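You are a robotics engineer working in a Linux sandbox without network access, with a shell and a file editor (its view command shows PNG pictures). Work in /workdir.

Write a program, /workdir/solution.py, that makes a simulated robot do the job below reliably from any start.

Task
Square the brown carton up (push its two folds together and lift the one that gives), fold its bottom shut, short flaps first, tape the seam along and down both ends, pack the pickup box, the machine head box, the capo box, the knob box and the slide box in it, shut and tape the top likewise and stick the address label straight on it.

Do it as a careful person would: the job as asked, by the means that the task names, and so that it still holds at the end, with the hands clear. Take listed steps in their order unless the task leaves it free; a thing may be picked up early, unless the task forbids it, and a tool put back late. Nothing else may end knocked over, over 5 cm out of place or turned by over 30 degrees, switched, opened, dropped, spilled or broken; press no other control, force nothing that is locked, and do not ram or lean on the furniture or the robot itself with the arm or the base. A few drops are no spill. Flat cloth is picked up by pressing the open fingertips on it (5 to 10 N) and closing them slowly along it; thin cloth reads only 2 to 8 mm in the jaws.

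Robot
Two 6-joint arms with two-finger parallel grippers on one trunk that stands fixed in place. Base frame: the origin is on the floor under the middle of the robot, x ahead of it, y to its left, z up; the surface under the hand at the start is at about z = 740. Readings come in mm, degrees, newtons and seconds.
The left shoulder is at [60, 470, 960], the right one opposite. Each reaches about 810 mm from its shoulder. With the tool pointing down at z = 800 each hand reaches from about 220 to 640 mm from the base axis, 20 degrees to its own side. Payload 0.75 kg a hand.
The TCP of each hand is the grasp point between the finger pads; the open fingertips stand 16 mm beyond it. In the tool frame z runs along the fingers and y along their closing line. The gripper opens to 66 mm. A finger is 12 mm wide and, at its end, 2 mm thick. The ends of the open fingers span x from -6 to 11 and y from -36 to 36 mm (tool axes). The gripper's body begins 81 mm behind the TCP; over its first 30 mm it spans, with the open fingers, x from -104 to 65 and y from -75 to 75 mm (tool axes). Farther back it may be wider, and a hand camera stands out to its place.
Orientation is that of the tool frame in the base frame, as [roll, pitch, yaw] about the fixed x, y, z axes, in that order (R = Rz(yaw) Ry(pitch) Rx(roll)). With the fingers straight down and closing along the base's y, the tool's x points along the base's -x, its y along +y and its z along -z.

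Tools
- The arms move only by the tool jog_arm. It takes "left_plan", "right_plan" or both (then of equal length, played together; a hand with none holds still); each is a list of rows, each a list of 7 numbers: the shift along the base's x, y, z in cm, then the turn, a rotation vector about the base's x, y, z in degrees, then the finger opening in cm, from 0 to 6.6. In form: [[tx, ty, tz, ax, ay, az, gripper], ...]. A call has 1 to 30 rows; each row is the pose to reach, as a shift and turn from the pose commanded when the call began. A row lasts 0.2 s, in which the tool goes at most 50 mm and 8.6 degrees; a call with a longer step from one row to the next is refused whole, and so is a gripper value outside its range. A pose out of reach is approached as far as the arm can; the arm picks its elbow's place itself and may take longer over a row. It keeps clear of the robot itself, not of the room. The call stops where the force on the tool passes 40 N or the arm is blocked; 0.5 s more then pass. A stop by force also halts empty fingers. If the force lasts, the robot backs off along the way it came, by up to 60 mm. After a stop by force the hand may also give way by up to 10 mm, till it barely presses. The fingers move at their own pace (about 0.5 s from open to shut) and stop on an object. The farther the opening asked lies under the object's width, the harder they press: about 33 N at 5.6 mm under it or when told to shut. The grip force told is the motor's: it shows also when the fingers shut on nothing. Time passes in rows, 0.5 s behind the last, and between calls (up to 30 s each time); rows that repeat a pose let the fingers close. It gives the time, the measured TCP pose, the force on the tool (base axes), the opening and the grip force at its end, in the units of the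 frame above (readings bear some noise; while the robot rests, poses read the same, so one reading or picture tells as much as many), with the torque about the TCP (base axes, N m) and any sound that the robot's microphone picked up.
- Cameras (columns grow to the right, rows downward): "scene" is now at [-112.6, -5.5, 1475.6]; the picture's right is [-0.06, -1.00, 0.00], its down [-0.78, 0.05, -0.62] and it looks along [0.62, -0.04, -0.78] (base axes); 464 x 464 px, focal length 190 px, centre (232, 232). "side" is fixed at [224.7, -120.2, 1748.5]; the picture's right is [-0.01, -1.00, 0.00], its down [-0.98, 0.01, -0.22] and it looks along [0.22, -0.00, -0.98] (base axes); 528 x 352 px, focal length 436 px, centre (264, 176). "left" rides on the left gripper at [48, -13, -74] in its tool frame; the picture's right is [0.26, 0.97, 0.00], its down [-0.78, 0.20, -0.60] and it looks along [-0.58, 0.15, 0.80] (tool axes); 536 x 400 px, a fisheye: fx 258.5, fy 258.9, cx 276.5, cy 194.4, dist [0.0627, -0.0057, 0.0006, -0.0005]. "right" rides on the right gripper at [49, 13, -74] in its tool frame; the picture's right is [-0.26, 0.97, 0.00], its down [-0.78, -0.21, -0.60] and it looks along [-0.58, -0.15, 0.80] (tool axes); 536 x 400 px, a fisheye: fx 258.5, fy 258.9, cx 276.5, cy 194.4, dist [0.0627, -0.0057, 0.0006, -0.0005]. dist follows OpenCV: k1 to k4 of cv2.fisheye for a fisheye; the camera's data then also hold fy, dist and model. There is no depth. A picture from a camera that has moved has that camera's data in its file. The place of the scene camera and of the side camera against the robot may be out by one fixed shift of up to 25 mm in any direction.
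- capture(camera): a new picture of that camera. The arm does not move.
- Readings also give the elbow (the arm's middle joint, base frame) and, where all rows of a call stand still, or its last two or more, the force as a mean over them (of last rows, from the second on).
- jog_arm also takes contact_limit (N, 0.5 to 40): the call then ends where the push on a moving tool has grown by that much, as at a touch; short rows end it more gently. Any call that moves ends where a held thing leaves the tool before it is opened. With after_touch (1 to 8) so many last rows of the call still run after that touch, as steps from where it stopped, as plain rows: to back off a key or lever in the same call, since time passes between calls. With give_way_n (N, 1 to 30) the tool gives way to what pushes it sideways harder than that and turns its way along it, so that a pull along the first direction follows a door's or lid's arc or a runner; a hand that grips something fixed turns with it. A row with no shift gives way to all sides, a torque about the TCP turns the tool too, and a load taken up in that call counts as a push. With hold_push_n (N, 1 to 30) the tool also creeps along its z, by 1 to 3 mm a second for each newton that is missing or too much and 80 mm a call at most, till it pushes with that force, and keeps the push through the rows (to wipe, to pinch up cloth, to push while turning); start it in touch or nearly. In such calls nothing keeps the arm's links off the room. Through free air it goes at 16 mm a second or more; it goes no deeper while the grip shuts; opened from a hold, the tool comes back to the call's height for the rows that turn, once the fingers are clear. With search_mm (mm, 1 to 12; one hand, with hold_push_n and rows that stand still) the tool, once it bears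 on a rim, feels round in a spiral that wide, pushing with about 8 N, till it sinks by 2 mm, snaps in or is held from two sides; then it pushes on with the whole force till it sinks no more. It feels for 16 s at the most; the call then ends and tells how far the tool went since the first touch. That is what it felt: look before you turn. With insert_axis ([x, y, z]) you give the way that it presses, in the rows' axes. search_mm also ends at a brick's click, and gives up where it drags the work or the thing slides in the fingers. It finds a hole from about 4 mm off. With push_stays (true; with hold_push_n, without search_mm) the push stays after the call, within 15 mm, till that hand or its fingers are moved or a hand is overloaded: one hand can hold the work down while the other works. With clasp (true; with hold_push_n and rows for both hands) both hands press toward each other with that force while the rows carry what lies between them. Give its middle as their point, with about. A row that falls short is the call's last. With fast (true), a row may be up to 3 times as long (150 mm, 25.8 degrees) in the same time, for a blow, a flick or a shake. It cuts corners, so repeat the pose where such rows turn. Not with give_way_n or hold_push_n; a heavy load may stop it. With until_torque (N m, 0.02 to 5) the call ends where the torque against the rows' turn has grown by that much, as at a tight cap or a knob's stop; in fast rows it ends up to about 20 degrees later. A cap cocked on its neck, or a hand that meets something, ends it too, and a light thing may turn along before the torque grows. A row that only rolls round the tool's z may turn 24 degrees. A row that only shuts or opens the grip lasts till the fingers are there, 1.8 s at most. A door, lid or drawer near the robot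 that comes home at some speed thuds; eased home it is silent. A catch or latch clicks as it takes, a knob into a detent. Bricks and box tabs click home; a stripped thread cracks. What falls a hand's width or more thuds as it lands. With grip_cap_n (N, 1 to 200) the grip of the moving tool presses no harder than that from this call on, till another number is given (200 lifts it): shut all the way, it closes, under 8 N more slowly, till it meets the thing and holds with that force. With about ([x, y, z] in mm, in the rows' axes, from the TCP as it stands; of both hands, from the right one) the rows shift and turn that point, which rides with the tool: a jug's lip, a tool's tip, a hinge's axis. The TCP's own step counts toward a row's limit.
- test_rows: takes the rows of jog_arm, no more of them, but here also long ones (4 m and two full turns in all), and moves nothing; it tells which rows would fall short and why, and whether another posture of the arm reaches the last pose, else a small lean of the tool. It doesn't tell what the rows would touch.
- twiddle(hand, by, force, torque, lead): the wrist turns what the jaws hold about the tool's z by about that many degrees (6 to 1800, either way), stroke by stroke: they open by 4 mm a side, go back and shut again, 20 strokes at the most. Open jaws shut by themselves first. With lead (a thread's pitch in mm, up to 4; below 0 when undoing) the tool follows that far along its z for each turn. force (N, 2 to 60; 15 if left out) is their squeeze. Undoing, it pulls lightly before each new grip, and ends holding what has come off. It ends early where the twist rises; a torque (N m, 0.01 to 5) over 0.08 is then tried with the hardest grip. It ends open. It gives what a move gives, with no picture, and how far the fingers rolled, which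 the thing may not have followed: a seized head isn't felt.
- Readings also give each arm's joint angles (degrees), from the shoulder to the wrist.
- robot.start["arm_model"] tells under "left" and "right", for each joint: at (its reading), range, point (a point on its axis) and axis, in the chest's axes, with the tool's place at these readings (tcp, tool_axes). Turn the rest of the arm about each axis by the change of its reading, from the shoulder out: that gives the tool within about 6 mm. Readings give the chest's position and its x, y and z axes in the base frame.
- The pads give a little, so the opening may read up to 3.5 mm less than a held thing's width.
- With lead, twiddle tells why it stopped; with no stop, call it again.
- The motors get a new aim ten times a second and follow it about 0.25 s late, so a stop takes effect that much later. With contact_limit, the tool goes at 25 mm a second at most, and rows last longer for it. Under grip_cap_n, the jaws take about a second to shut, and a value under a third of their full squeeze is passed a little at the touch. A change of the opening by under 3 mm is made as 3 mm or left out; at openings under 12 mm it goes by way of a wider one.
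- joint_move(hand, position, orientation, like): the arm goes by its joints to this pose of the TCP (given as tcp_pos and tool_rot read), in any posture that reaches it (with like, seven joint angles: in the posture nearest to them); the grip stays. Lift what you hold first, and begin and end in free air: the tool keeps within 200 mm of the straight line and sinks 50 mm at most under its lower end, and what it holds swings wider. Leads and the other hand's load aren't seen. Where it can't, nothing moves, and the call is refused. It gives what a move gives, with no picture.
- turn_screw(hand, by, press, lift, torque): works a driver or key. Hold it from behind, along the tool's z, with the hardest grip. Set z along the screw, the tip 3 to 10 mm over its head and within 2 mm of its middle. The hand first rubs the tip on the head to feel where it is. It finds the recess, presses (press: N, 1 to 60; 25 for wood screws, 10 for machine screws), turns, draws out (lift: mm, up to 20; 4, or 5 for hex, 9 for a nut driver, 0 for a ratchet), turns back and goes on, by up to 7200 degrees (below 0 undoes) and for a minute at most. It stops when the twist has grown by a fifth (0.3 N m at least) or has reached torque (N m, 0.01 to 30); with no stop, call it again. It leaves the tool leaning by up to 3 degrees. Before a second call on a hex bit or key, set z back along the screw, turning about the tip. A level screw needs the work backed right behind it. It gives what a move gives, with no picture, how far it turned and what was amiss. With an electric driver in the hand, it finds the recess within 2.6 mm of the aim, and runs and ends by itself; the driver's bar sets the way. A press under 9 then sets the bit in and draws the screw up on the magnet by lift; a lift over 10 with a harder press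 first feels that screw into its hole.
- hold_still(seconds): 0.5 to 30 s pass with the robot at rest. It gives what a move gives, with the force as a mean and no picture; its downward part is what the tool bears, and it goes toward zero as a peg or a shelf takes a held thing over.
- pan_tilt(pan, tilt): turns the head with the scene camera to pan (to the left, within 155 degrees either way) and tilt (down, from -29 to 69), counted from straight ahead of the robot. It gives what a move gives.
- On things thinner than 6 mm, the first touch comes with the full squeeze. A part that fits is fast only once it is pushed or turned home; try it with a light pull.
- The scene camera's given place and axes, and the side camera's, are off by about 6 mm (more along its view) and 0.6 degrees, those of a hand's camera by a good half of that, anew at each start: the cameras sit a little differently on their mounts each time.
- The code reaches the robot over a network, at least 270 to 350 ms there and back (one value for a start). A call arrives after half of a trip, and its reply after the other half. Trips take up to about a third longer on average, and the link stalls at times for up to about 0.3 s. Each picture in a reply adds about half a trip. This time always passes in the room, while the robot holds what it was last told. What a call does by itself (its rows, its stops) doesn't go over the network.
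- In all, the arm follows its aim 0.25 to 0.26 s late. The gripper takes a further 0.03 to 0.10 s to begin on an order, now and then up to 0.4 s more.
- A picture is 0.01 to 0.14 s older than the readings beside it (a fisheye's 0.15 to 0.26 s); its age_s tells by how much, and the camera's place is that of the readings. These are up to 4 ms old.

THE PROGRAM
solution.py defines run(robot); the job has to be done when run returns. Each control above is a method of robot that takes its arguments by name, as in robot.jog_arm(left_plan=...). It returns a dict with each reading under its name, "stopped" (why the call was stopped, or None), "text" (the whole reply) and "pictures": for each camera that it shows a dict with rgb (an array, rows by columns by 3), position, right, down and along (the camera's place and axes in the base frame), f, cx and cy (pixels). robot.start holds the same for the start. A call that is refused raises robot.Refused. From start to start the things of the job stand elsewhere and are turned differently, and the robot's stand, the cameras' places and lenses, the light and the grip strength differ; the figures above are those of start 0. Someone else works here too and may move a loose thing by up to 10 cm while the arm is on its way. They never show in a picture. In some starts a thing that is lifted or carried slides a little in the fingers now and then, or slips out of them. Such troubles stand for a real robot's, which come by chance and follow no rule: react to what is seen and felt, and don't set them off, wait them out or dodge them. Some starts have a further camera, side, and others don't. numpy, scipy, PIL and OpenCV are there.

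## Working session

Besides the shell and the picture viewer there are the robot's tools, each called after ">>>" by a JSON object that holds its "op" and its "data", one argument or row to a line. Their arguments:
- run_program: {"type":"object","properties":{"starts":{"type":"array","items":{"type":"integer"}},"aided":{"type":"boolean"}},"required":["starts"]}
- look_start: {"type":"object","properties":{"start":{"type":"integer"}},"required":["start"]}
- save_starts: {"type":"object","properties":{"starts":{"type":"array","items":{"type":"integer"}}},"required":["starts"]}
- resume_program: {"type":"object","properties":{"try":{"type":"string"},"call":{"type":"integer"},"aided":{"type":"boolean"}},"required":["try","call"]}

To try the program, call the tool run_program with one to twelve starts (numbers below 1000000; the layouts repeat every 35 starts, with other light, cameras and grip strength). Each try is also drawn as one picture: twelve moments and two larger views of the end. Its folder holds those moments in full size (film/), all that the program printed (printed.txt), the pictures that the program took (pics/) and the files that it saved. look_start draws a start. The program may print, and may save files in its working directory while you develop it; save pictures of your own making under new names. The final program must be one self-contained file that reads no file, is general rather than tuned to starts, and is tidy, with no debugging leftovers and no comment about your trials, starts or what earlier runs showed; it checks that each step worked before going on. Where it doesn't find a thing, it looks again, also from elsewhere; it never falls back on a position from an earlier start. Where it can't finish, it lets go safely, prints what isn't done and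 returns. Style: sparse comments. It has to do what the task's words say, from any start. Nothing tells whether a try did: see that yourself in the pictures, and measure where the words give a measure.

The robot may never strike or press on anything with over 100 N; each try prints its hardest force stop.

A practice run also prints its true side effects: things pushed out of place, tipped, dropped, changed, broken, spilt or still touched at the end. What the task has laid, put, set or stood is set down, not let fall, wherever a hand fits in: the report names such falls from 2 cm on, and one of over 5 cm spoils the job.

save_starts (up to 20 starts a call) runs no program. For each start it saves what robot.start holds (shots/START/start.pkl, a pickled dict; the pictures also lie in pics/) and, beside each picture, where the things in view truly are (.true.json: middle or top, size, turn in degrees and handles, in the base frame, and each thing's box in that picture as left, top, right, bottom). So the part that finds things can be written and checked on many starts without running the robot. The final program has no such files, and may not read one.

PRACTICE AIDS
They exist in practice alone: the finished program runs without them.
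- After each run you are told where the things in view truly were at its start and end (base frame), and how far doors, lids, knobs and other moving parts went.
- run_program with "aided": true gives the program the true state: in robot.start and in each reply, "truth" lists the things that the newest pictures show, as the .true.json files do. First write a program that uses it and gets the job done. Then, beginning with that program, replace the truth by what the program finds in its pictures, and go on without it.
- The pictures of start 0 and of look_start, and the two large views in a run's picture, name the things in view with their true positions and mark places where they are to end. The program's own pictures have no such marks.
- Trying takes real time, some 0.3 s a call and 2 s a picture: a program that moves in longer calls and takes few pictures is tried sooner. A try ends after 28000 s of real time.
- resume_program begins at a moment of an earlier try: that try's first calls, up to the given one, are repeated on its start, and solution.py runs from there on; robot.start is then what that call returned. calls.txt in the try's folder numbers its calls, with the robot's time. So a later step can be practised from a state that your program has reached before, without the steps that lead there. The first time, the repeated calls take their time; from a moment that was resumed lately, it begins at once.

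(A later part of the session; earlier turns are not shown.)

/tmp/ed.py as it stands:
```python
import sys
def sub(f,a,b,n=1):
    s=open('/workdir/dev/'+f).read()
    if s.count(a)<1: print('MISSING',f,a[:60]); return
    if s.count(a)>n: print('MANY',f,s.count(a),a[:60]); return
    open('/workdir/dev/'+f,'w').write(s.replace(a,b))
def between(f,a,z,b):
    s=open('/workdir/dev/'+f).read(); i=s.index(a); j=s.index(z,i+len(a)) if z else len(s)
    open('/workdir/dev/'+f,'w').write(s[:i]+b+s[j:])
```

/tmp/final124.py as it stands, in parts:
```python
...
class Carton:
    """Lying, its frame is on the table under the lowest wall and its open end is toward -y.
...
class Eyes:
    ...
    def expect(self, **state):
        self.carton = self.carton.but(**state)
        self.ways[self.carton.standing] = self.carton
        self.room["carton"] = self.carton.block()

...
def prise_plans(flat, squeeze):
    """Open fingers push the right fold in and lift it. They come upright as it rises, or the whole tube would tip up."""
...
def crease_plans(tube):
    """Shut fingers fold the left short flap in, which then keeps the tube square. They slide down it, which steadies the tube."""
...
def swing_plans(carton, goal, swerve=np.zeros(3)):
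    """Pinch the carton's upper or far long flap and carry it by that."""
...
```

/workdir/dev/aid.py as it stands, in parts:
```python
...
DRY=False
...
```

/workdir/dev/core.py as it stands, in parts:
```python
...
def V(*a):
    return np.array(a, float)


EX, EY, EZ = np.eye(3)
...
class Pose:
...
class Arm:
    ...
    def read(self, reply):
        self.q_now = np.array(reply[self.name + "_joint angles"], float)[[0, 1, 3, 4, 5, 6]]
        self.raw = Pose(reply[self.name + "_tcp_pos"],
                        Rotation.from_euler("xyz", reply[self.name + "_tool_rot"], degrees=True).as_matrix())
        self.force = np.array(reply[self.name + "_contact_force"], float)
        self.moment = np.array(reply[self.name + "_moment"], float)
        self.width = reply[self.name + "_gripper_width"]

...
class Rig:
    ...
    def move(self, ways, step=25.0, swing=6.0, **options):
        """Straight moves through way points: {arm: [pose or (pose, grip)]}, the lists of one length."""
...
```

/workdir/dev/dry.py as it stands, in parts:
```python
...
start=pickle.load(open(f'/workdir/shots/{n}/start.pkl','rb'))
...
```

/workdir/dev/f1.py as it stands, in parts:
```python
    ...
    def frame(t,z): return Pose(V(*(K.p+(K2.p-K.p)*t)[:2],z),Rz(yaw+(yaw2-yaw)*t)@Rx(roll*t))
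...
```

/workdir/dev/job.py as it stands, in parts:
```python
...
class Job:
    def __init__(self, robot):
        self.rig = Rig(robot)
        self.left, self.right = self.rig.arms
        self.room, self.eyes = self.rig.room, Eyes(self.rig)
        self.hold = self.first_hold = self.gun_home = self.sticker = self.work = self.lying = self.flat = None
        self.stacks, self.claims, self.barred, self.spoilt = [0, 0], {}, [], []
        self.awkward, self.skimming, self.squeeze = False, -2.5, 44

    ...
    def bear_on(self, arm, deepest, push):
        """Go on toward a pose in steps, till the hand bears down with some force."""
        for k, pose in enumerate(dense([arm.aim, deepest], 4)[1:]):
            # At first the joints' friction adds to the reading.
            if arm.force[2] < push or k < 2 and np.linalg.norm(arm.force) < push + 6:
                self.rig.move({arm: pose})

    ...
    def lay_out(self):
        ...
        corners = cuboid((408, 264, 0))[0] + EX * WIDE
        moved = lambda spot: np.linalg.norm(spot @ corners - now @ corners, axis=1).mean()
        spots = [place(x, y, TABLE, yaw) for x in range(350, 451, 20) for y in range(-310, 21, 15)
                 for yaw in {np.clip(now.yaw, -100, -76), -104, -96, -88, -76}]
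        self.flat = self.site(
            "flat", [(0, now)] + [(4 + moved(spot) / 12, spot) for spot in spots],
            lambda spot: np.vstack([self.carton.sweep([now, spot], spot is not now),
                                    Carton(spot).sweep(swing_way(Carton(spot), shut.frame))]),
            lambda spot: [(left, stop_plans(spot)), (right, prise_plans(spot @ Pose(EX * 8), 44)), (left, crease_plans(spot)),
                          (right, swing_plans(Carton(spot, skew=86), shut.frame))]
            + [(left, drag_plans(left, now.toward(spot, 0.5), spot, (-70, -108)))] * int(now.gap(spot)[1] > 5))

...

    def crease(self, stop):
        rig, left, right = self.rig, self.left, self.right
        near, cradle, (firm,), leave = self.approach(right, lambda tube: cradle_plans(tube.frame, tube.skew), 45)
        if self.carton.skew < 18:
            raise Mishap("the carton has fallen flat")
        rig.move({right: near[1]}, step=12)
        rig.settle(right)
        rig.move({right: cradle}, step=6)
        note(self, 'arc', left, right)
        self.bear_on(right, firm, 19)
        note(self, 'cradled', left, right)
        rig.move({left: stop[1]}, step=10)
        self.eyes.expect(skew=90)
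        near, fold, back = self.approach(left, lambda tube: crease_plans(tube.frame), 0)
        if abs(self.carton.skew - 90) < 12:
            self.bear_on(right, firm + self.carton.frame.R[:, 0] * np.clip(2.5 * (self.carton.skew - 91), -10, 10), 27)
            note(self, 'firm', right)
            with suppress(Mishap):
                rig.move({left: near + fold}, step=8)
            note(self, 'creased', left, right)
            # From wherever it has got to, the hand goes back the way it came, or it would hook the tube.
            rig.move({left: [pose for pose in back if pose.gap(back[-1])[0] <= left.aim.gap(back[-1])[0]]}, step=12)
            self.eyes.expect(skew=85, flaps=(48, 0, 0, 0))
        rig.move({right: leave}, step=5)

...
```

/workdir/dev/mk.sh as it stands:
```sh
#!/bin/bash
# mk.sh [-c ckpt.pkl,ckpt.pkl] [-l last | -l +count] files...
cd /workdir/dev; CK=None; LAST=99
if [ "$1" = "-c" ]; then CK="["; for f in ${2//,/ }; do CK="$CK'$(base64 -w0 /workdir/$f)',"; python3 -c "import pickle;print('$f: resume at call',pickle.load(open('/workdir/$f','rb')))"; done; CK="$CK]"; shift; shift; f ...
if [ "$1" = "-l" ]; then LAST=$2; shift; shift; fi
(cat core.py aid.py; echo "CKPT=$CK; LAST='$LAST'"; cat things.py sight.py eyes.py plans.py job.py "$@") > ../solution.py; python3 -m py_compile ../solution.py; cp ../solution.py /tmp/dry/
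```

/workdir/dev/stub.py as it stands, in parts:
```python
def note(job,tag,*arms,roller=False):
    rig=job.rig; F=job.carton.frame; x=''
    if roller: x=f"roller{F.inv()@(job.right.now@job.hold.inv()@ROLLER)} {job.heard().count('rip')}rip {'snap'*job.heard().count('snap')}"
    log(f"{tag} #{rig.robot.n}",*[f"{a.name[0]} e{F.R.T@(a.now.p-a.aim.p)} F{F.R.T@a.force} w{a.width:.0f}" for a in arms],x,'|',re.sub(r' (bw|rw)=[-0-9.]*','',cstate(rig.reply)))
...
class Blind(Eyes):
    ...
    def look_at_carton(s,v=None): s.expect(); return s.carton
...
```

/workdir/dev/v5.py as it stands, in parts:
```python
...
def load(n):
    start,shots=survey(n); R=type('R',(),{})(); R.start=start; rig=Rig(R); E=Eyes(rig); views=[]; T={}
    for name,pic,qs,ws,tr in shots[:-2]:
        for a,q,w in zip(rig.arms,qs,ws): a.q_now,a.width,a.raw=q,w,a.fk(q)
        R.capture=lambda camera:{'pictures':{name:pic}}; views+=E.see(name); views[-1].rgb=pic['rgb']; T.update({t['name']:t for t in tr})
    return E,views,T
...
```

```bash
cd /workdir; cat dev/stub.py | head -60; grep -n "def restore" -A22 dev/aid.py; python3 -c "
import json;print(json.load(open('runs/124_start247/pics/000_scene.json')))" | cut -c1-300
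```

```text
def note(job,tag,*arms,roller=False):
    rig=job.rig; F=job.carton.frame; x=''
    if roller: x=f"roller{F.inv()@(job.right.now@job.hold.inv()@ROLLER)} {job.heard().count('rip')}rip {'snap'*job.heard().count('snap')}"
    log(f"{tag} #{rig.robot.n}",*[f"{a.name[0]} e{F.R.T@(a.now.p-a.aim.p)} F{F.R.T@a.force} w{a.width:.0f}" for a in arms],x,'|',re.sub(r' (bw|rw)=[-0-9.]*','',cstate(rig.reply)))
def check(name,m,*more):
    T=Counted.T; s=f"  see {name} #{Counted.last} {m.met:.0f}/{m.missed:.0f}"; p=m.thing
    if name=='carton':
        g=lambda n: T.get('brown carton '+n,{}).get('now'); fl=('left','right','back','front') if p.floored and p.standing else ('left','right','front','back'); t=T.get('brown carton inside')
        s+=f" {p.frame.p} {p.frame.yaw:.0f} {'S' if p.standing else 'L'} skew {p.skew:.0f}({g('left wall')}) flaps {np.round(p.flaps)}({[g(n+(' top flap' if p.floored else ' bottom flap')) for n in fl]})"
        if t:
            G=place(*t['top'][:2],TABLE,t['yaw']); fr=G@Pose((82*cosd(p.skew),0,0)) if p.standing else G@Pose((0,-44 if p.floored else 44,0))
            s+=f" err{(p.frame.p-fr.p)[:2]} {wrap(p.frame.yaw-fr.yaw):.1f}"
    elif p is not None:
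        k,o,per={'gun':('red tape gun',0,360),'label':('address label',90,360)}.get(name,(name,0,180)); t=T.get(k)
        s+=f" {p.p} {p.yaw:.0f}"+(f" err{p.p-t['centre']} {wrap(p.yaw-t['yaw']-o,per):.1f}" if t else '')+' '+' '.join(str(np.round(a,1)) for a in more)
    log(s)
class Blind(Eyes):
    def see(s,*n): return []
    def survey(s):
        T=truth(s.rig.robot.start); s.top=GRID[...,0]>245; s.room.brink=cKDTree(GRID[~s.top][:,:2]); s.free=(GRID[...,0]>262)&(GRID[...,0]<680)&(GRID[...,1]<560); pts=[]
        for n,t in T.items():
            if n in BOXES: s.put_box(n,place(*t['centre'],t['yaw']))
        t=T['address label']; s.put_label(place(*t['centre'],t['yaw']+90)); t=T.get('red tape gun',dict(centre=(540,-560,769),yaw=5)); s.put_gun(place(*t['centre'],t['yaw']))
        s.room['wall']=(Pose((300,min(t['centre'][1]-245,-760)-110,1000)),(2000,200,1000))
        t=T['brown carton inside']; s.carton=Carton(place(*t['top'][:2],TABLE,t['yaw'])@Pose((0,44,0)),skew=2); s.expect()
        P=s.rig.robot.start.get('clutter')
        if P is not None: s.room.clutter=cKDTree(P[0]); s.free=P[1]
    def look_at_gun(s): return s.gun
    def find_gun(s): return s.gun
    def look_at_label(s): return s.label
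    def label_on_feeder(s): return False
    def label_on_carton(s,p): return True
    def seam_taped(s): return True,True
    def gun_in_hand(s,arm,hold,v=None): return hold
    def look_at_boxes(s,v=None): pass
    def look_at_box(s,n,arm): return s.boxes[n]
    def box_in_hand(s,n,arm,hold): return hold
    def look_at_carton(s,v=None): s.expect(); return s.carton
FIRST=0
def run(robot):
    global Eyes
    if DRY: Eyes=Blind
    robot=Counted(robot)
    job=restore(robot) if CKPT else Job(robot)
    if DRY: job.eyes.__class__=Blind
    steps=job.steps()
    first=FIRST if FIRST else getattr(job,'next',0)
    for k in range(first,min(len(steps),int(LAST)+(first if LAST[0]=='+' else 1))):
        log('=====',k,steps[k][0],'t',job.rig.reply['clock'],'call',robot.n); 
        try: job.do(steps[k][1])
        except Trouble as e:
            if DRY: raise
            print('TROUBLE',k,e); return
        job.next=k+1; checkpoint(str(k+1),job,robot)
55:def restore(robot):
56-    class U(pickle.Unpickler):
57-        def persistent_load(s,k): return robot if k=='robot' else None if k=='none' else globals()[k]
58-    got=[]
59-    for c in CKPT if isinstance(CKPT,list) else [CKPT]:
60-        f=io.BytesIO(base64.b64decode(c)); got.append((pickle.load(f),U(f).load()))
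61-    robot.n,o=min(got,key=lambda g:abs(g[1].rig.reply['clock']-robot.start.get('clock',0)))
62-    Counted.first=robot.n
63-    o.eyes.__dict__.setdefault('ways',{}); o.__dict__.setdefault('barred',[]); o.__dict__.setdefault('spoilt',[]); o.__dict__.setdefault('awkward',False); o.__dict__.setdefault('skimming',-2.5); o.__dict__.setdefault('squeeze',44)
64-    o.room.brink=cKDTree(GRID[~o.eyes.top][:,:2]); o.__dict__.setdefault('stacks',[0,0])
65-    if 'wall' not in o.room and o.eyes.top is not None: o.room['wall']=(Pose((300,min(GRID[o.eyes.top][:,1].min(),-720)-110,1000)),(2000,200,1000))
66-    return o
67-def cal20(rig):
68-    L,R=rig.arms
69-    L.offset,L.shift=V(0.31,0.33,-0.47,-1.32,-0.31,-1.17),V(-3.56,-1.61,-0.31)
70-    R.offset,R.shift=V(0.95,-0.05,0.29,-3.31,1.71,2.29),V(6.71,3.86,0.81)
71-def view(arm,target,along,dist,zmin=800,avoid=()):
72-    """feasible pose whose camera sits at target-along*dist and looks roughly at target"""
73-    best=None
74-    for extra in (0,40,80,120,160,220):
75-      for roll in range(-180,180,20):
76-        for ax in (0,15,30,-15):
77-          for ay in (0,20,-20):
{'position': [-101.4, 15.6, 1493.2], 'right': [0.1471, -0.9891, 0.0], 'down': [-0.6591, -0.098, -0.7457], 'along': [0.7375, 0.1097, -0.6663], 'f': 221.6, 'cx': 232.0, 'cy': 232.0, 'age_s': 0.046}
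```

```bash
cd /workdir; cp -r dev /tmp/dev124; cat > /tmp/e2.py <<'E'
exec(open('/tmp/ed.py').read())
sub('job.py',"""(right, prise_plans(spot @ Pose(EX * 8), 44)), (left, crease_plans(spot)),
                          (right, swing_plans(Carton(spot, skew=86), shut.frame))]""",
"""(right, prise_plans(spot @ Pose(EX * 8), 44)),
                          (left, crease_plans(spot @ Pose(EX * DRIFT))), (right, swing_plans(Carton(spot, skew=86), shut.frame))]""")
sub('job.py',"""        note(self, 'arc', left, right)
        self.bear_on(right, firm, 19)""","""        note(self, 'arc', left, right)
        if self.sagging:
            more = self.push_upright(cradle[-1])
            firm, leave = firm + more, [pose + more for pose in leave]
        self.sagging = True
        self.bear_on(right, firm, 19)""")
sub('job.py',"""    def crease(self, stop):""","""    def push_upright(self, cradle):
        \"\"\"Where the soft arms have given way, the hand goes on till the tube is seen upright. Gives how far it went.\"\"\"
        more = np.zeros(3)
        self.eyes.expect(skew=80)
        for _ in range(3):
            tube = self.eyes.look_at_carton()
            if tube.skew > 85 or DRY:
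                break
            more = more + tube.frame.R @ V(-min(2.2 * (90 - tube.skew), 18), 0, 3)
            self.rig.move({self.right: cradle + more}, step=5)
            note(self, 'more', self.left, self.right)
        return more

    def crease(self, stop):""")
sub('job.py',"self.awkward, self.skimming, self.squeeze = False, -2.5, 44","self.awkward, self.sagging, self.skimming, self.squeeze = False, False, -2.5, 44")
sub('aid.py',"o.__dict__.setdefault('stacks',[0,0])","o.__dict__.setdefault('stacks',[0,0]); o.__dict__.setdefault('sagging',False)")
E
python3 /tmp/e2.py; cat > dev/x1.py <<'E'
DRIFT=-20
_run=run
def run(robot):
    global DRIFT
    if not DRY and abs(robot.start['pictures']['scene']['position'][2]-1493.2)<0.06: DRIFT=0
    _run(robot)
E
bash dev/mk.sh -l 2 stub.py x1.py; cat dev/da.sh | head -5; timeout 250 bash dev/da.sh 2 14
```

```text
#!/bin/bash
# dry-run many layouts, two at a time
cd /workdir/dev; export OMP_NUM_THREADS=1 OPENBLAS_NUM_THREADS=1
echo ${@:-$(seq 0 34)} | tr ' ' '\n' | xargs -P2 -I{} sh -c 'python3 dry.py {} > /tmp/dry/{}.out 2>&1; echo {} $(grep -c relocate /tmp/dry/{}/log.txt) $(grep "^site" /tmp/dry/{}/log.txt | sed "s/site \(.\)[a-z]*/\1/; s/740\. *//; s/\.[0-9]*//g") $(grep "trying again" /tmp/dry/{}.out | sort | uniq -c | cut -c1-90) $(tail -1 /tmp/dry/{}.out | sed "s/<run_path>.//" | cut -c1-100)'
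2 4 s 15 [ 378 -182 ] -52 82 l 12 [ 452 -170 ] -66 72 f 52 [410 20 ] -96 83 dry ok, clock 275
14 5 s 15 [ 378 -182 ] -52 147 l 11 [ 452 -170 ] -66 133 f 39 [410 -25 ] -96 26 dry ok, clock 292
```

>>> {"op": "run_program", "data": {
  "starts": [247,282,317,352,224,243],
  "aided": true
}}

```text
start 247: the program ran to its end; ended at 1553 s after 1069 calls; force stops 1, the hardest at 40 N; side effects: none; picture: runs/125_start247/film.png
truly, at the start (base frame, mm): brown carton middle [412.0, -52.0, 742.0], turned -85.0 degrees; pickup box middle [314.0, 265.0, 759.0], turned -20.0 degrees; brown carton inside top [368.0, -56.0, 823.0], turned -85.0 degrees; machine head box middle [439.0, 281.0, 756.0], turned 37.0 degrees; capo box middle [366.0, 119.0, 753.0], turned 6.0 degrees; knob box middle [666.0, 139.0, 754.0], turned -137.0 degrees; slide box middle [536.0, 143.0, 756.0], turned -150.0 degrees; address label middle [584.0, 273.0, 815.0], turned -98.0 degrees; label feeder middle [609.0, 270.0, 777.0], turned -98.0 degrees; brown carton left bottom flap middle [322.0, -19.0, 748.0], turned to 0.0 degrees (shut 90.0, open 0.0); brown carton front bottom flap middle [321.0, -59.0, 742.0], turned to 0.0 degrees (shut 90.0, open 0.0); brown carton left wall middle [409.0, -12.0, 748.0], turned to 2.0 degrees (shut 90.0, open 0.0); brown carton back bottom flap middle [334.0, -219.0, 751.0], turned to 0.0 degrees (shut 90.0, open 0.0); brown carton back wall middle [425.0, -212.0, 751.0], turned to 178.0 degrees (shut 90.0, open 0.0); brown carton left top flap middle [496.0, -5.0, 748.0], turned to 0.0 degrees (shut 90.0, open 0.0); brown carton front top flap middle [503.0, -45.0, 742.0], turned to 0.0 degrees (shut 90.0, open 0.0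)
truly, at the end (base frame, mm): brown carton middle [410.0, 39.0, 745.0], turned -107.0 degrees; pickup box middle [308.0, 328.0, 759.0], turned -149.0 degrees; machine head box middle [421.0, 334.0, 756.0], turned 109.0 degrees; capo box middle [459.0, 237.0, 753.0], turned 91.0 degrees; knob box middle [542.0, 157.0, 760.0], turned -113.0 degrees; slide box middle [370.0, 402.0, 756.0], turned -180.0 degrees; address label middle [584.0, 273.0, 815.0], turned -98.0 degrees; brown carton left wall middle [436.0, 115.0, 816.0], turned to 59.5 degrees (shut 90.0, open 0.0); label feeder middle [609.0, 270.0, 777.0], turned -98.0 degrees; brown carton left bottom flap middle [351.0, 133.0, 814.0], turned to 13.3 degrees (shut 90.0, open 0.0); brown carton left top flap middle [519.0, 90.0, 814.0], turned to 0.3 degrees (shut 90.0, open 0.0); brown carton front bottom flap middle [323.0, 65.0, 744.0], turned to -4.9 degrees (shut 90.0, open 0.0); brown carton front top flap middle [497.0, 12.0, 742.0], turned to 0.8 degrees (shut 90.0, open 0.0); brown carton back wall middle [391.0, -40.0, 886.0], turned to 120.5 degrees (shut 90.0, open 0.0); brown carton back bottom flap middle [303.0, -14.0, 889.0], turned to 0.1 degrees (shut 90.0, open 0.0); brown carton back top flap middle [478.0, -67.0, 883.0], turned to 0.1 degrees (shut 90.0, open 0.0)
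truly, parts that move: brown carton left bottom flap turns from 90 (shut) to 0 (open) degrees: 0 at the start, 0 to 21.1 on the way, 13.3 at the end; brown carton front bottom flap turns from 90 (shut) to 0 (open) degrees: 0 at the start, -4.9 to 0.7 on the way, -4.9 at the end; brown carton left wall turns from 90 (shut) to 0 (open) degrees: 2 at the start, 2 to 91.9 on the way, 59.5 at the end; brown carton back bottom flap turns from 90 (shut) to 0 (open) degrees: 0 at the start, 0 to 0.1 on the way, 0.1 at the end; brown carton back wall turns from 90 (shut) to 0 (open) degrees: 178 at the start, 88.1 to 178 on the way, 120.5 at the end; brown carton left top flap turns from 90 (shut) to 0 (open) degrees: 0 at the start, 0 to 0.3 on the way, 0.3 at the end; brown carton front top flap turns from 90 (shut) to 0 (open) degrees: 0 at the start, 0 to 0.8 on the way, 0.8 at the end; brown carton right bottom flap turns from 90 (shut) to 0 (open) degrees: -0 at the start, -0 to 0.1 on the way, -0 at the end
trying again: stopped in row 19 (right hand): the force on the tool passed its limit at 40 N (the readings are from after the stop); the commanded pose is now the measured one
TROUBLE 2 the boxes are in the carton's way

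start 282: the program ran to its end; ended at 596 s after 324 calls; force stops 0; side effects: none; picture: runs/125_start282/film.png
truly, at the start (base frame, mm): brown carton middle [412.0, -52.0, 742.0], turned -85.0 degrees; pickup box middle [314.0, 264.0, 759.0], turned -20.0 degrees; brown carton inside top [368.0, -56.0, 823.0], turned -85.0 degrees; machine head box middle [439.0, 281.0, 756.0], turned 37.0 degrees; capo box middle [366.0, 119.0, 753.0], turned 6.0 degrees; knob box middle [666.0, 139.0, 754.0], turned -137.0 degrees; slide box middle [536.0, 142.0, 756.0], turned -150.0 degrees; address label middle [584.0, 273.0, 815.0], turned -98.0 degrees; brown carton left bottom flap middle [322.0, -19.0, 748.0], turned to 0.0 degrees (shut 90.0, open 0.0); brown carton front bottom flap middle [321.0, -60.0, 742.0], turned to 0.0 degrees (shut 90.0, open 0.0); brown carton left wall middle [409.0, -12.0, 748.0], turned to 2.0 degrees (shut 90.0, open 0.0); brown carton back bottom flap middle [334.0, -219.0, 751.0], turned to 0.0 degrees (shut 90.0, open 0.0); brown carton back wall middle [425.0, -212.0, 751.0], turned to 178.0 degrees (shut 90.0, open 0.0); brown carton left top flap middle [496.0, -5.0, 748.0], turned to 0.0 degrees (shut 90.0, open 0.0); brown carton front top flap middle [503.0, -45.0, 742.0], turned to 0.0 degrees (shut 90.0, open 0.0); brown carton back top flap middle [516.0, -204.0, 751.0], turned to 0.0 degrees (shut 90.0, open 0.0)
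truly, at the end (base frame, mm): brown carton middle [444.0, 10.0, 743.0], turned -106.0 degrees; pickup box middle [323.0, 312.0, 759.0], turned 60.0 degrees; machine head box middle [487.0, 372.0, 756.0], turned 90.0 degrees; capo box middle [309.0, 403.0, 753.0], turned 60.0 degrees; knob box middle [336.0, 477.0, 754.0], turned -119.0 degrees; slide box middle [398.0, 373.0, 756.0], turned -180.0 degrees; address label middle [584.0, 273.0, 815.0], turned -98.0 degrees; brown carton back bottom flap middle [356.0, 17.0, 908.0], turned to -0.1 degrees (shut 90.0, open 0.0); brown carton back wall middle [443.0, -9.0, 906.0], turned to 96.5 degrees (shut 90.0, open 0.0); brown carton left bottom flap middle [398.0, 112.0, 823.0], turned to 45.0 degrees (shut 90.0, open 0.0); brown carton left wall middle [478.0, 118.0, 825.0], turned to 83.5 degrees (shut 90.0, open 0.0); brown carton back top flap middle [531.0, -34.0, 903.0], turned to 0.0 degrees (shut 90.0, open 0.0); brown carton left top flap middle [562.0, 93.0, 823.0], turned to 0.0 degrees (shut 90.0, open 0.0); red tape gun middle [414.0, -452.0, 769.0], turned 9.0 degrees; brown carton right bottom flap middle [326.0, -91.0, 826.0], turned to 0.0 degrees (shut 90.0, open 0.0); brown carton front bottom flap middle [357.0, 36.0, 743.0], turned to -3.3 degrees (shut 90.0, open 0.0)
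truly, parts that move: brown carton left bottom flap turns from 90 (shut) to 0 (open) degrees: 0 at the start, 0 to 87.9 on the way, 45 at the end; brown carton front bottom flap turns from 90 (shut) to 0 (open) degrees: 0 at the start, -3.3 to 0.4 on the way, -3.3 at the end; brown carton left wall turns from 90 (shut) to 0 (open) degrees: 2 at the start, 2 to 92 on the way, 83.5 at the end; brown carton back bottom flap turns from 90 (shut) to 0 (open) degrees: 0 at the start, -0.1 to 0 on the way, -0.1 at the end; brown carton back wall turns from 90 (shut) to 0 (open) degrees: 178 at the start, 88 to 178 on the way, 96.5 at the end; brown carton left top flap turns from 90 (shut) to 0 (open) degrees: 0 at the start, 0 to 0 on the way, 0 at the end; brown carton front top flap turns from 90 (shut) to 0 (open) degrees: 0 at the start, 0 to 0.2 on the way, 0.2 at the end; brown carton back top flap turns from 90 (shut) to 0 (open) degrees: 0 at the start, 0 to 0 on the way, 0 at the end

start 317: the program ran to its end; ended at 772 s after 449 calls; force stops 1, the hardest at 40 N; side effects: none; picture: runs/125_start317/film.png
truly, at the start (base frame, mm): brown carton middle [412.0, -52.0, 742.0], turned -85.0 degrees; pickup box middle [314.0, 264.0, 759.0], turned -20.0 degrees; brown carton inside top [368.0, -56.0, 823.0], turned -85.0 degrees; machine head box middle [439.0, 281.0, 756.0], turned 37.0 degrees; capo box middle [366.0, 119.0, 753.0], turned 6.0 degrees; knob box middle [666.0, 139.0, 754.0], turned -137.0 degrees; slide box middle [536.0, 142.0, 756.0], turned -150.0 degrees; address label middle [584.0, 273.0, 815.0], turned -98.0 degrees; brown carton front bottom flap middle [321.0, -60.0, 742.0], turned to 0.0 degrees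 (shut 90.0, open 0.0); brown carton left bottom flap middle [322.0, -19.0, 748.0], turned to 0.0 degrees (shut 90.0, open 0.0); brown carton back bottom flap middle [334.0, -219.0, 751.0], turned to 0.0 degrees (shut 90.0, open 0.0); brown carton left wall middle [409.0, -12.0, 748.0], turned to 2.0 degrees (shut 90.0, open 0.0); brown carton back wall middle [425.0, -212.0, 751.0], turned to 178.0 degrees (shut 90.0, open 0.0); label feeder middle [609.0, 269.0, 777.0], turned -98.0 degrees; brown carton front top flap middle [503.0, -45.0, 742.0], turned to 0.0 degrees (shut 90.0, open 0.0); brown carton left top flap middle [496.0, -5.0, 748.0], turned to 0.0 degrees (shut 90.0, open 0.0)
truly, at the end (base frame, mm): brown carton middle [402.0, -18.0, 743.0], turned -112.0 degrees; pickup box middle [308.0, 324.0, 759.0], turned 60.0 degrees; machine head box middle [414.0, 313.0, 756.0], turned 153.0 degrees; capo box middle [370.0, 397.0, 753.0], turned 60.0 degrees; knob box middle [264.0, 248.0, 754.0], turned -120.0 degrees; slide box middle [459.0, 219.0, 756.0], turned -119.0 degrees; address label middle [584.0, 273.0, 815.0], turned -98.0 degrees; brown carton back bottom flap middle [313.0, -3.0, 907.0], turned to 0.1 degrees (shut 90.0, open 0.0); brown carton left bottom flap middle [362.0, 93.0, 823.0], turned to 36.1 degrees (shut 90.0, open 0.0); brown carton back wall middle [397.0, -37.0, 906.0], turned to 97.2 degrees (shut 90.0, open 0.0); brown carton left wall middle [445.0, 86.0, 825.0], turned to 82.8 degrees (shut 90.0, open 0.0); brown carton back top flap middle [482.0, -71.0, 904.0], turned to 0.0 degrees (shut 90.0, open 0.0); brown carton left top flap middle [526.0, 54.0, 823.0], turned to 0.0 degrees (shut 90.0, open 0.0); red tape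 gun middle [414.0, -452.0, 769.0], turned 9.0 degrees; brown carton front bottom flap middle [318.0, 16.0, 743.0], turned to -2.4 degrees (shut 90.0, open 0.0); brown carton right bottom flap middle [274.0, -109.0, 825.0], turned to -0.0 degrees (shut 90.0, open 0.0)
truly, parts that move: brown carton front bottom flap turns from 90 (shut) to 0 (open) degrees: 0 at the start, -2.4 to 0.1 on the way, -2.4 at the end; brown carton left bottom flap turns from 90 (shut) to 0 (open) degrees: 0 at the start, 0 to 63.9 on the way, 36.1 at the end; brown carton back bottom flap turns from 90 (shut) to 0 (open) degrees: 0 at the start, 0 to 10.4 on the way, 0.1 at the end; brown carton left wall turns from 90 (shut) to 0 (open) degrees: 2 at the start, 2 to 92.2 on the way, 82.8 at the end; brown carton back wall turns from 90 (shut) to 0 (open) degrees: 178 at the start, 87.8 to 178 on the way, 97.2 at the end; brown carton front top flap turns from 90 (shut) to 0 (open) degrees: 0 at the start, 0 to 0.3 on the way, 0.3 at the end; brown carton left top flap turns from 90 (shut) to 0 (open) degrees: 0 at the start, 0 to 0 on the way, 0 at the end; brown carton back top flap turns from 90 (shut) to 0 (open) degrees: 0 at the start, 0 to 0 on the way, 0 at the end
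trying again: the right arm can't reach [427.  82. 848.]
trying again: stopped in row 19 (right hand): the force on the tool passed its limit at 40 N (the readings are from after the stop); the commanded pose is now the measured one

start 352: the program ran to its end; ended at 612 s after 352 calls; force stops 0; side effects: none; picture: runs/125_start352/film.png
truly, at the start (base frame, mm): brown carton middle [412.0, -52.0, 742.0], turned -85.0 degrees; pickup box middle [314.0, 264.0, 759.0], turned -20.0 degrees; brown carton inside top [368.0, -56.0, 823.0], turned -85.0 degrees; machine head box middle [439.0, 281.0, 756.0], turned 37.0 degrees; capo box middle [366.0, 119.0, 753.0], turned 6.0 degrees; knob box middle [666.0, 139.0, 754.0], turned -137.0 degrees; slide box middle [536.0, 142.0, 756.0], turned -150.0 degrees; address label middle [584.0, 273.0, 815.0], turned -98.0 degrees; brown carton front bottom flap middle [321.0, -60.0, 742.0], turned to 0.0 degrees (shut 90.0, open 0.0); brown carton left bottom flap middle [322.0, -19.0, 748.0], turned to 0.0 degrees (shut 90.0, open 0.0); brown carton left wall middle [409.0, -12.0, 748.0], turned to 2.0 degrees (shut 90.0, open 0.0); brown carton back bottom flap middle [334.0, -219.0, 751.0], turned to 0.0 degrees (shut 90.0, open 0.0); brown carton back wall middle [425.0, -212.0, 751.0], turned to 178.0 degrees (shut 90.0, open 0.0); brown carton left top flap middle [496.0, -5.0, 748.0], turned to 0.0 degrees (shut 90.0, open 0.0); brown carton front top flap middle [503.0, -45.0, 742.0], turned to 0.0 degrees (shut 90.0, open 0.0); brown carton back top flap middle [516.0, -204.0, 751.0], turned to 0.0 degrees (shut 90.0, open 0.0)
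truly, at the end (base frame, mm): brown carton middle [443.0, 6.0, 743.0], turned -106.0 degrees; pickup box middle [322.0, 314.0, 759.0], turned 60.0 degrees; machine head box middle [487.0, 377.0, 756.0], turned 91.0 degrees; capo box middle [307.0, 405.0, 753.0], turned 61.0 degrees; knob box middle [338.0, 481.0, 754.0], turned -119.0 degrees; slide box middle [395.0, 373.0, 756.0], turned -179.0 degrees; address label middle [584.0, 273.0, 815.0], turned -98.0 degrees; brown carton back bottom flap middle [355.0, 13.0, 908.0], turned to -0.4 degrees (shut 90.0, open 0.0); brown carton back wall middle [442.0, -13.0, 906.0], turned to 96.5 degrees (shut 90.0, open 0.0); brown carton left bottom flap middle [396.0, 107.0, 823.0], turned to 45.2 degrees (shut 90.0, open 0.0); brown carton left wall middle [477.0, 113.0, 825.0], turned to 83.5 degrees (shut 90.0, open 0.0); brown carton back top flap middle [530.0, -38.0, 903.0], turned to 0.0 degrees (shut 90.0, open 0.0); brown carton left top flap middle [561.0, 89.0, 823.0], turned to 0.0 degrees (shut 90.0, open 0.0); red tape gun middle [414.0, -452.0, 769.0], turned 9.0 degrees; brown carton front bottom flap middle [356.0, 31.0, 743.0], turned to -3.4 degrees (shut 90.0, open 0.0); brown carton right bottom flap middle [325.0, -96.0, 826.0], turned to 0.0 degrees (shut 90.0, open 0.0)
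truly, parts that move: brown carton front bottom flap turns from 90 (shut) to 0 (open) degrees: 0 at the start, -3.4 to 0.2 on the way, -3.4 at the end; brown carton left bottom flap turns from 90 (shut) to 0 (open) degrees: 0 at the start, 0 to 87.9 on the way, 45.2 at the end; brown carton left wall turns from 90 (shut) to 0 (open) degrees: 2 at the start, 2 to 92.3 on the way, 83.5 at the end; brown carton back bottom flap turns from 90 (shut) to 0 (open) degrees: 0 at the start, -0.4 to 0 on the way, -0.4 at the end; brown carton back wall turns from 90 (shut) to 0 (open) degrees: 178 at the start, 87.7 to 178 on the way, 96.5 at the end; brown carton left top flap turns from 90 (shut) to 0 (open) degrees: 0 at the start, 0 to 0 on the way, 0 at the end; brown carton front top flap turns from 90 (shut) to 0 (open) degrees: 0 at the start, 0 to 0.1 on the way, 0.1 at the end; brown carton back top flap turns from 90 (shut) to 0 (open) degrees: 0 at the start, 0 to 0 on the way, 0 at the end

start 224: the program ran to its end; ended at 658 s after 343 calls; force stops 0; side effects: none; picture: runs/125_start224/film.png
truly, at the start (base frame, mm): pickup box middle [292.0, 195.0, 759.0], turned -88.0 degrees; brown carton inside top [410.0, -138.0, 823.0], turned -90.0 degrees; machine head box middle [388.0, 191.0, 756.0], turned -101.0 degrees; capo box middle [311.0, 38.0, 753.0], turned -94.0 degrees; knob box middle [451.0, 69.0, 754.0], turned -12.0 degrees; slide box middle [616.0, 55.0, 756.0], turned 135.0 degrees; address label middle [557.0, 184.0, 815.0], turned -100.0 degrees; brown carton left bottom flap middle [367.0, -98.0, 748.0], turned to 0.0 degrees (shut 90.0, open 0.0); brown carton front bottom flap middle [363.0, -138.0,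 742.0], turned to 0.0 degrees (shut 90.0, open 0.0); brown carton left wall middle [454.0, -98.0, 748.0], turned to 2.0 degrees (shut 90.0, open 0.0); brown carton back bottom flap middle [363.0, -298.0, 751.0], turned to 0.0 degrees (shut 90.0, open 0.0); brown carton back wall middle [454.0, -298.0, 751.0], turned to 178.0 degrees (shut 90.0, open 0.0); brown carton left top flap middle [542.0, -98.0, 748.0], turned to 0.0 degrees (shut 90.0, open 0.0); brown carton front top flap middle [546.0, -138.0, 742.0], turned to 0.0 degrees (shut 90.0, open 0.0); brown carton back top flap middle [546.0, -298.0, 751.0], turned to 0.0 degrees (shut 90.0, open 0.0); label feeder middle [583.0, 179.0, 777.0], turned -100.0 degrees
truly, at the end (base frame, mm): brown carton middle [420.0, -14.0, 743.0], turned -96.0 degrees; pickup box middle [327.0, 294.0, 759.0], turned -121.0 degrees; machine head box middle [475.0, 309.0, 756.0], turned -31.0 degrees; capo box middle [310.0, 383.0, 753.0], turned -121.0 degrees; knob box middle [568.0, 292.0, 754.0], turned 146.0 degrees; slide box middle [342.0, 457.0, 756.0], turned 150.0 degrees; address label middle [557.0, 184.0, 815.0], turned -100.0 degrees; brown carton back bottom flap middle [331.0, -23.0, 908.0], turned to -0.3 degrees (shut 90.0, open 0.0); brown carton back wall middle [422.0, -32.0, 906.0], turned to 96.2 degrees (shut 90.0, open 0.0); brown carton left bottom flap middle [354.0, 77.0, 823.0], turned to 44.8 degrees (shut 90.0, open 0.0); brown carton left wall middle [433.0, 98.0, 825.0], turned to 83.8 degrees (shut 90.0, open 0.0); brown carton back top flap middle [512.0, -41.0, 904.0], turned to 0.0 degrees (shut 90.0, open 0.0); brown carton left top flap middle [520.0, 90.0, 823.0], turned to 0.0 degrees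 (shut 90.0, open 0.0); brown carton front bottom flap middle [329.0, -5.0, 743.0], turned to -2.9 degrees (shut 90.0, open 0.0); red tape gun middle [472.0, -505.0, 769.0], turned 31.0 degrees; label feeder middle [583.0, 179.0, 777.0], turned -100.0 degrees
truly, parts that move: brown carton left bottom flap turns from 90 (shut) to 0 (open) degrees: 0 at the start, 0 to 88.1 on the way, 44.8 at the end; brown carton front bottom flap turns from 90 (shut) to 0 (open) degrees: 0 at the start, -2.9 to 0.2 on the way, -2.9 at the end; brown carton left wall turns from 90 (shut) to 0 (open) degrees: 2 at the start, 2 to 91.6 on the way, 83.8 at the end; brown carton back bottom flap turns from 90 (shut) to 0 (open) degrees: 0 at the start, -0.3 to 0 on the way, -0.3 at the end; brown carton back wall turns from 90 (shut) to 0 (open) degrees: 178 at the start, 88.4 to 178 on the way, 96.2 at the end; brown carton left top flap turns from 90 (shut) to 0 (open) degrees: 0 at the start, 0 to 0 on the way, 0 at the end; brown carton front top flap turns from 90 (shut) to 0 (open) degrees: 0 at the start, 0 to 0.1 on the way, 0.1 at the end; brown carton back top flap turns from 90 (shut) to 0 (open) degrees: 0 at the start, 0 to 0 on the way, 0 at the end

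start 243: the program ran to its end; ended at 610 s after 341 calls; force stops 0; side effects: none; picture: runs/125_start243/film.png
truly, at the start (base frame, mm): brown carton middle [462.0, -90.0, 742.0], turned -89.0 degrees; pickup box middle [345.0, 211.0, 759.0], turned 19.0 degrees; brown carton inside top [418.0, -91.0, 823.0], turned -89.0 degrees; machine head box middle [479.0, 215.0, 756.0], turned 9.0 degrees; capo box middle [389.0, 91.0, 753.0], turned -53.0 degrees; knob box middle [513.0, 127.0, 754.0], turned -131.0 degrees; slide box middle [600.0, 93.0, 756.0], turned -94.0 degrees; address label middle [627.0, 212.0, 815.0], turned -79.0 degrees; brown carton front bottom flap middle [371.0, -93.0, 742.0], turned to 0.0 degrees (shut 90.0, open 0.0); brown carton left bottom flap middle [374.0, -52.0, 748.0], turned to 0.0 degrees (shut 90.0, open 0.0); brown carton back bottom flap middle [375.0, -252.0, 751.0], turned to 0.0 degrees (shut 90.0, open 0.0); brown carton left wall middle [461.0, -50.0, 748.0], turned to 2.0 degrees (shut 90.0, open 0.0); brown carton back wall middle [467.0, -250.0, 751.0], turned to 178.0 degrees (shut 90.0, open 0.0); brown carton left top flap middle [549.0, -48.0, 748.0], turned to 0.0 degrees (shut 90.0, open 0.0); brown carton front top flap middle [554.0, -88.0, 742.0], turned to 0.0 degrees (shut 90.0, open 0.0); brown carton back top flap middle [558.0, -248.0, 751.0], turned to 0.0 degrees (shut 90.0, open 0.0)
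truly, at the end (base frame, mm): brown carton middle [471.0, 17.0, 744.0], turned -114.0 degrees; pickup box middle [362.0, 279.0, 759.0], turned 150.0 degrees; machine head box middle [406.0, 353.0, 756.0], turned 150.0 degrees; capo box middle [507.0, 353.0, 753.0], turned -180.0 degrees; knob box middle [333.0, 399.0, 754.0], turned -30.0 degrees; slide box middle [390.0, 444.0, 756.0], turned -60.0 degrees; address label middle [627.0, 212.0, 815.0], turned -79.0 degrees; brown carton back bottom flap middle [382.0, 27.0, 909.0], turned to -1.2 degrees (shut 90.0, open 0.0); brown carton left bottom flap middle [436.0, 124.0, 824.0], turned to 37.6 degrees (shut 90.0, open 0.0); brown carton back wall middle [465.0, -11.0, 905.0], turned to 99.9 degrees (shut 90.0, open 0.0); brown carton left wall middle [518.0, 114.0, 825.0], turned to 80.1 degrees (shut 90.0, open 0.0); brown carton back top flap middle [549.0, -48.0, 902.0], turned to 0.0 degrees (shut 90.0, open 0.0); brown carton right bottom flap middle [339.0, -72.0, 827.0], turned to -0.0 degrees (shut 90.0, open 0.0); brown carton front bottom flap middle [388.0, 54.0, 744.0], turned to -4.9 degrees (shut 90.0, open 0.0); brown carton left top flap middle [598.0, 79.0, 822.0], turned to 0.0 degrees (shut 90.0, open 0.0); brown carton right wall middle [419.0, -108.0, 824.0], turned to 80.1 degrees (shut 90.0, open 0.0)
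truly, parts that move: brown carton front bottom flap turns from 90 (shut) to 0 (open) degrees: 0 at the start, -4.9 to 0.1 on the way, -4.9 at the end; brown carton left bottom flap turns from 90 (shut) to 0 (open) degrees: 0 at the start, 0 to 75.1 on the way, 37.6 at the end; brown carton back bottom flap turns from 90 (shut) to 0 (open) degrees: 0 at the start, -1.7 to 0 on the way, -1.2 at the end; brown carton left wall turns from 90 (shut) to 0 (open) degrees: 2 at the start, 2 to 92.8 on the way, 80.1 at the end; brown carton back wall turns from 90 (shut) to 0 (open) degrees: 178 at the start, 87.2 to 178 on the way, 99.9 at the end; brown carton left top flap turns from 90 (shut) to 0 (open) degrees: 0 at the start, 0 to 0 on the way, 0 at the end; brown carton front top flap turns from 90 (shut) to 0 (open) degrees: 0 at the start, 0 to 0.1 on the way, 0.1 at the end; brown carton back top flap turns from 90 (shut) to 0 (open) degrees: 0 at the start, 0 to 0 on the way, 0 at the end
```

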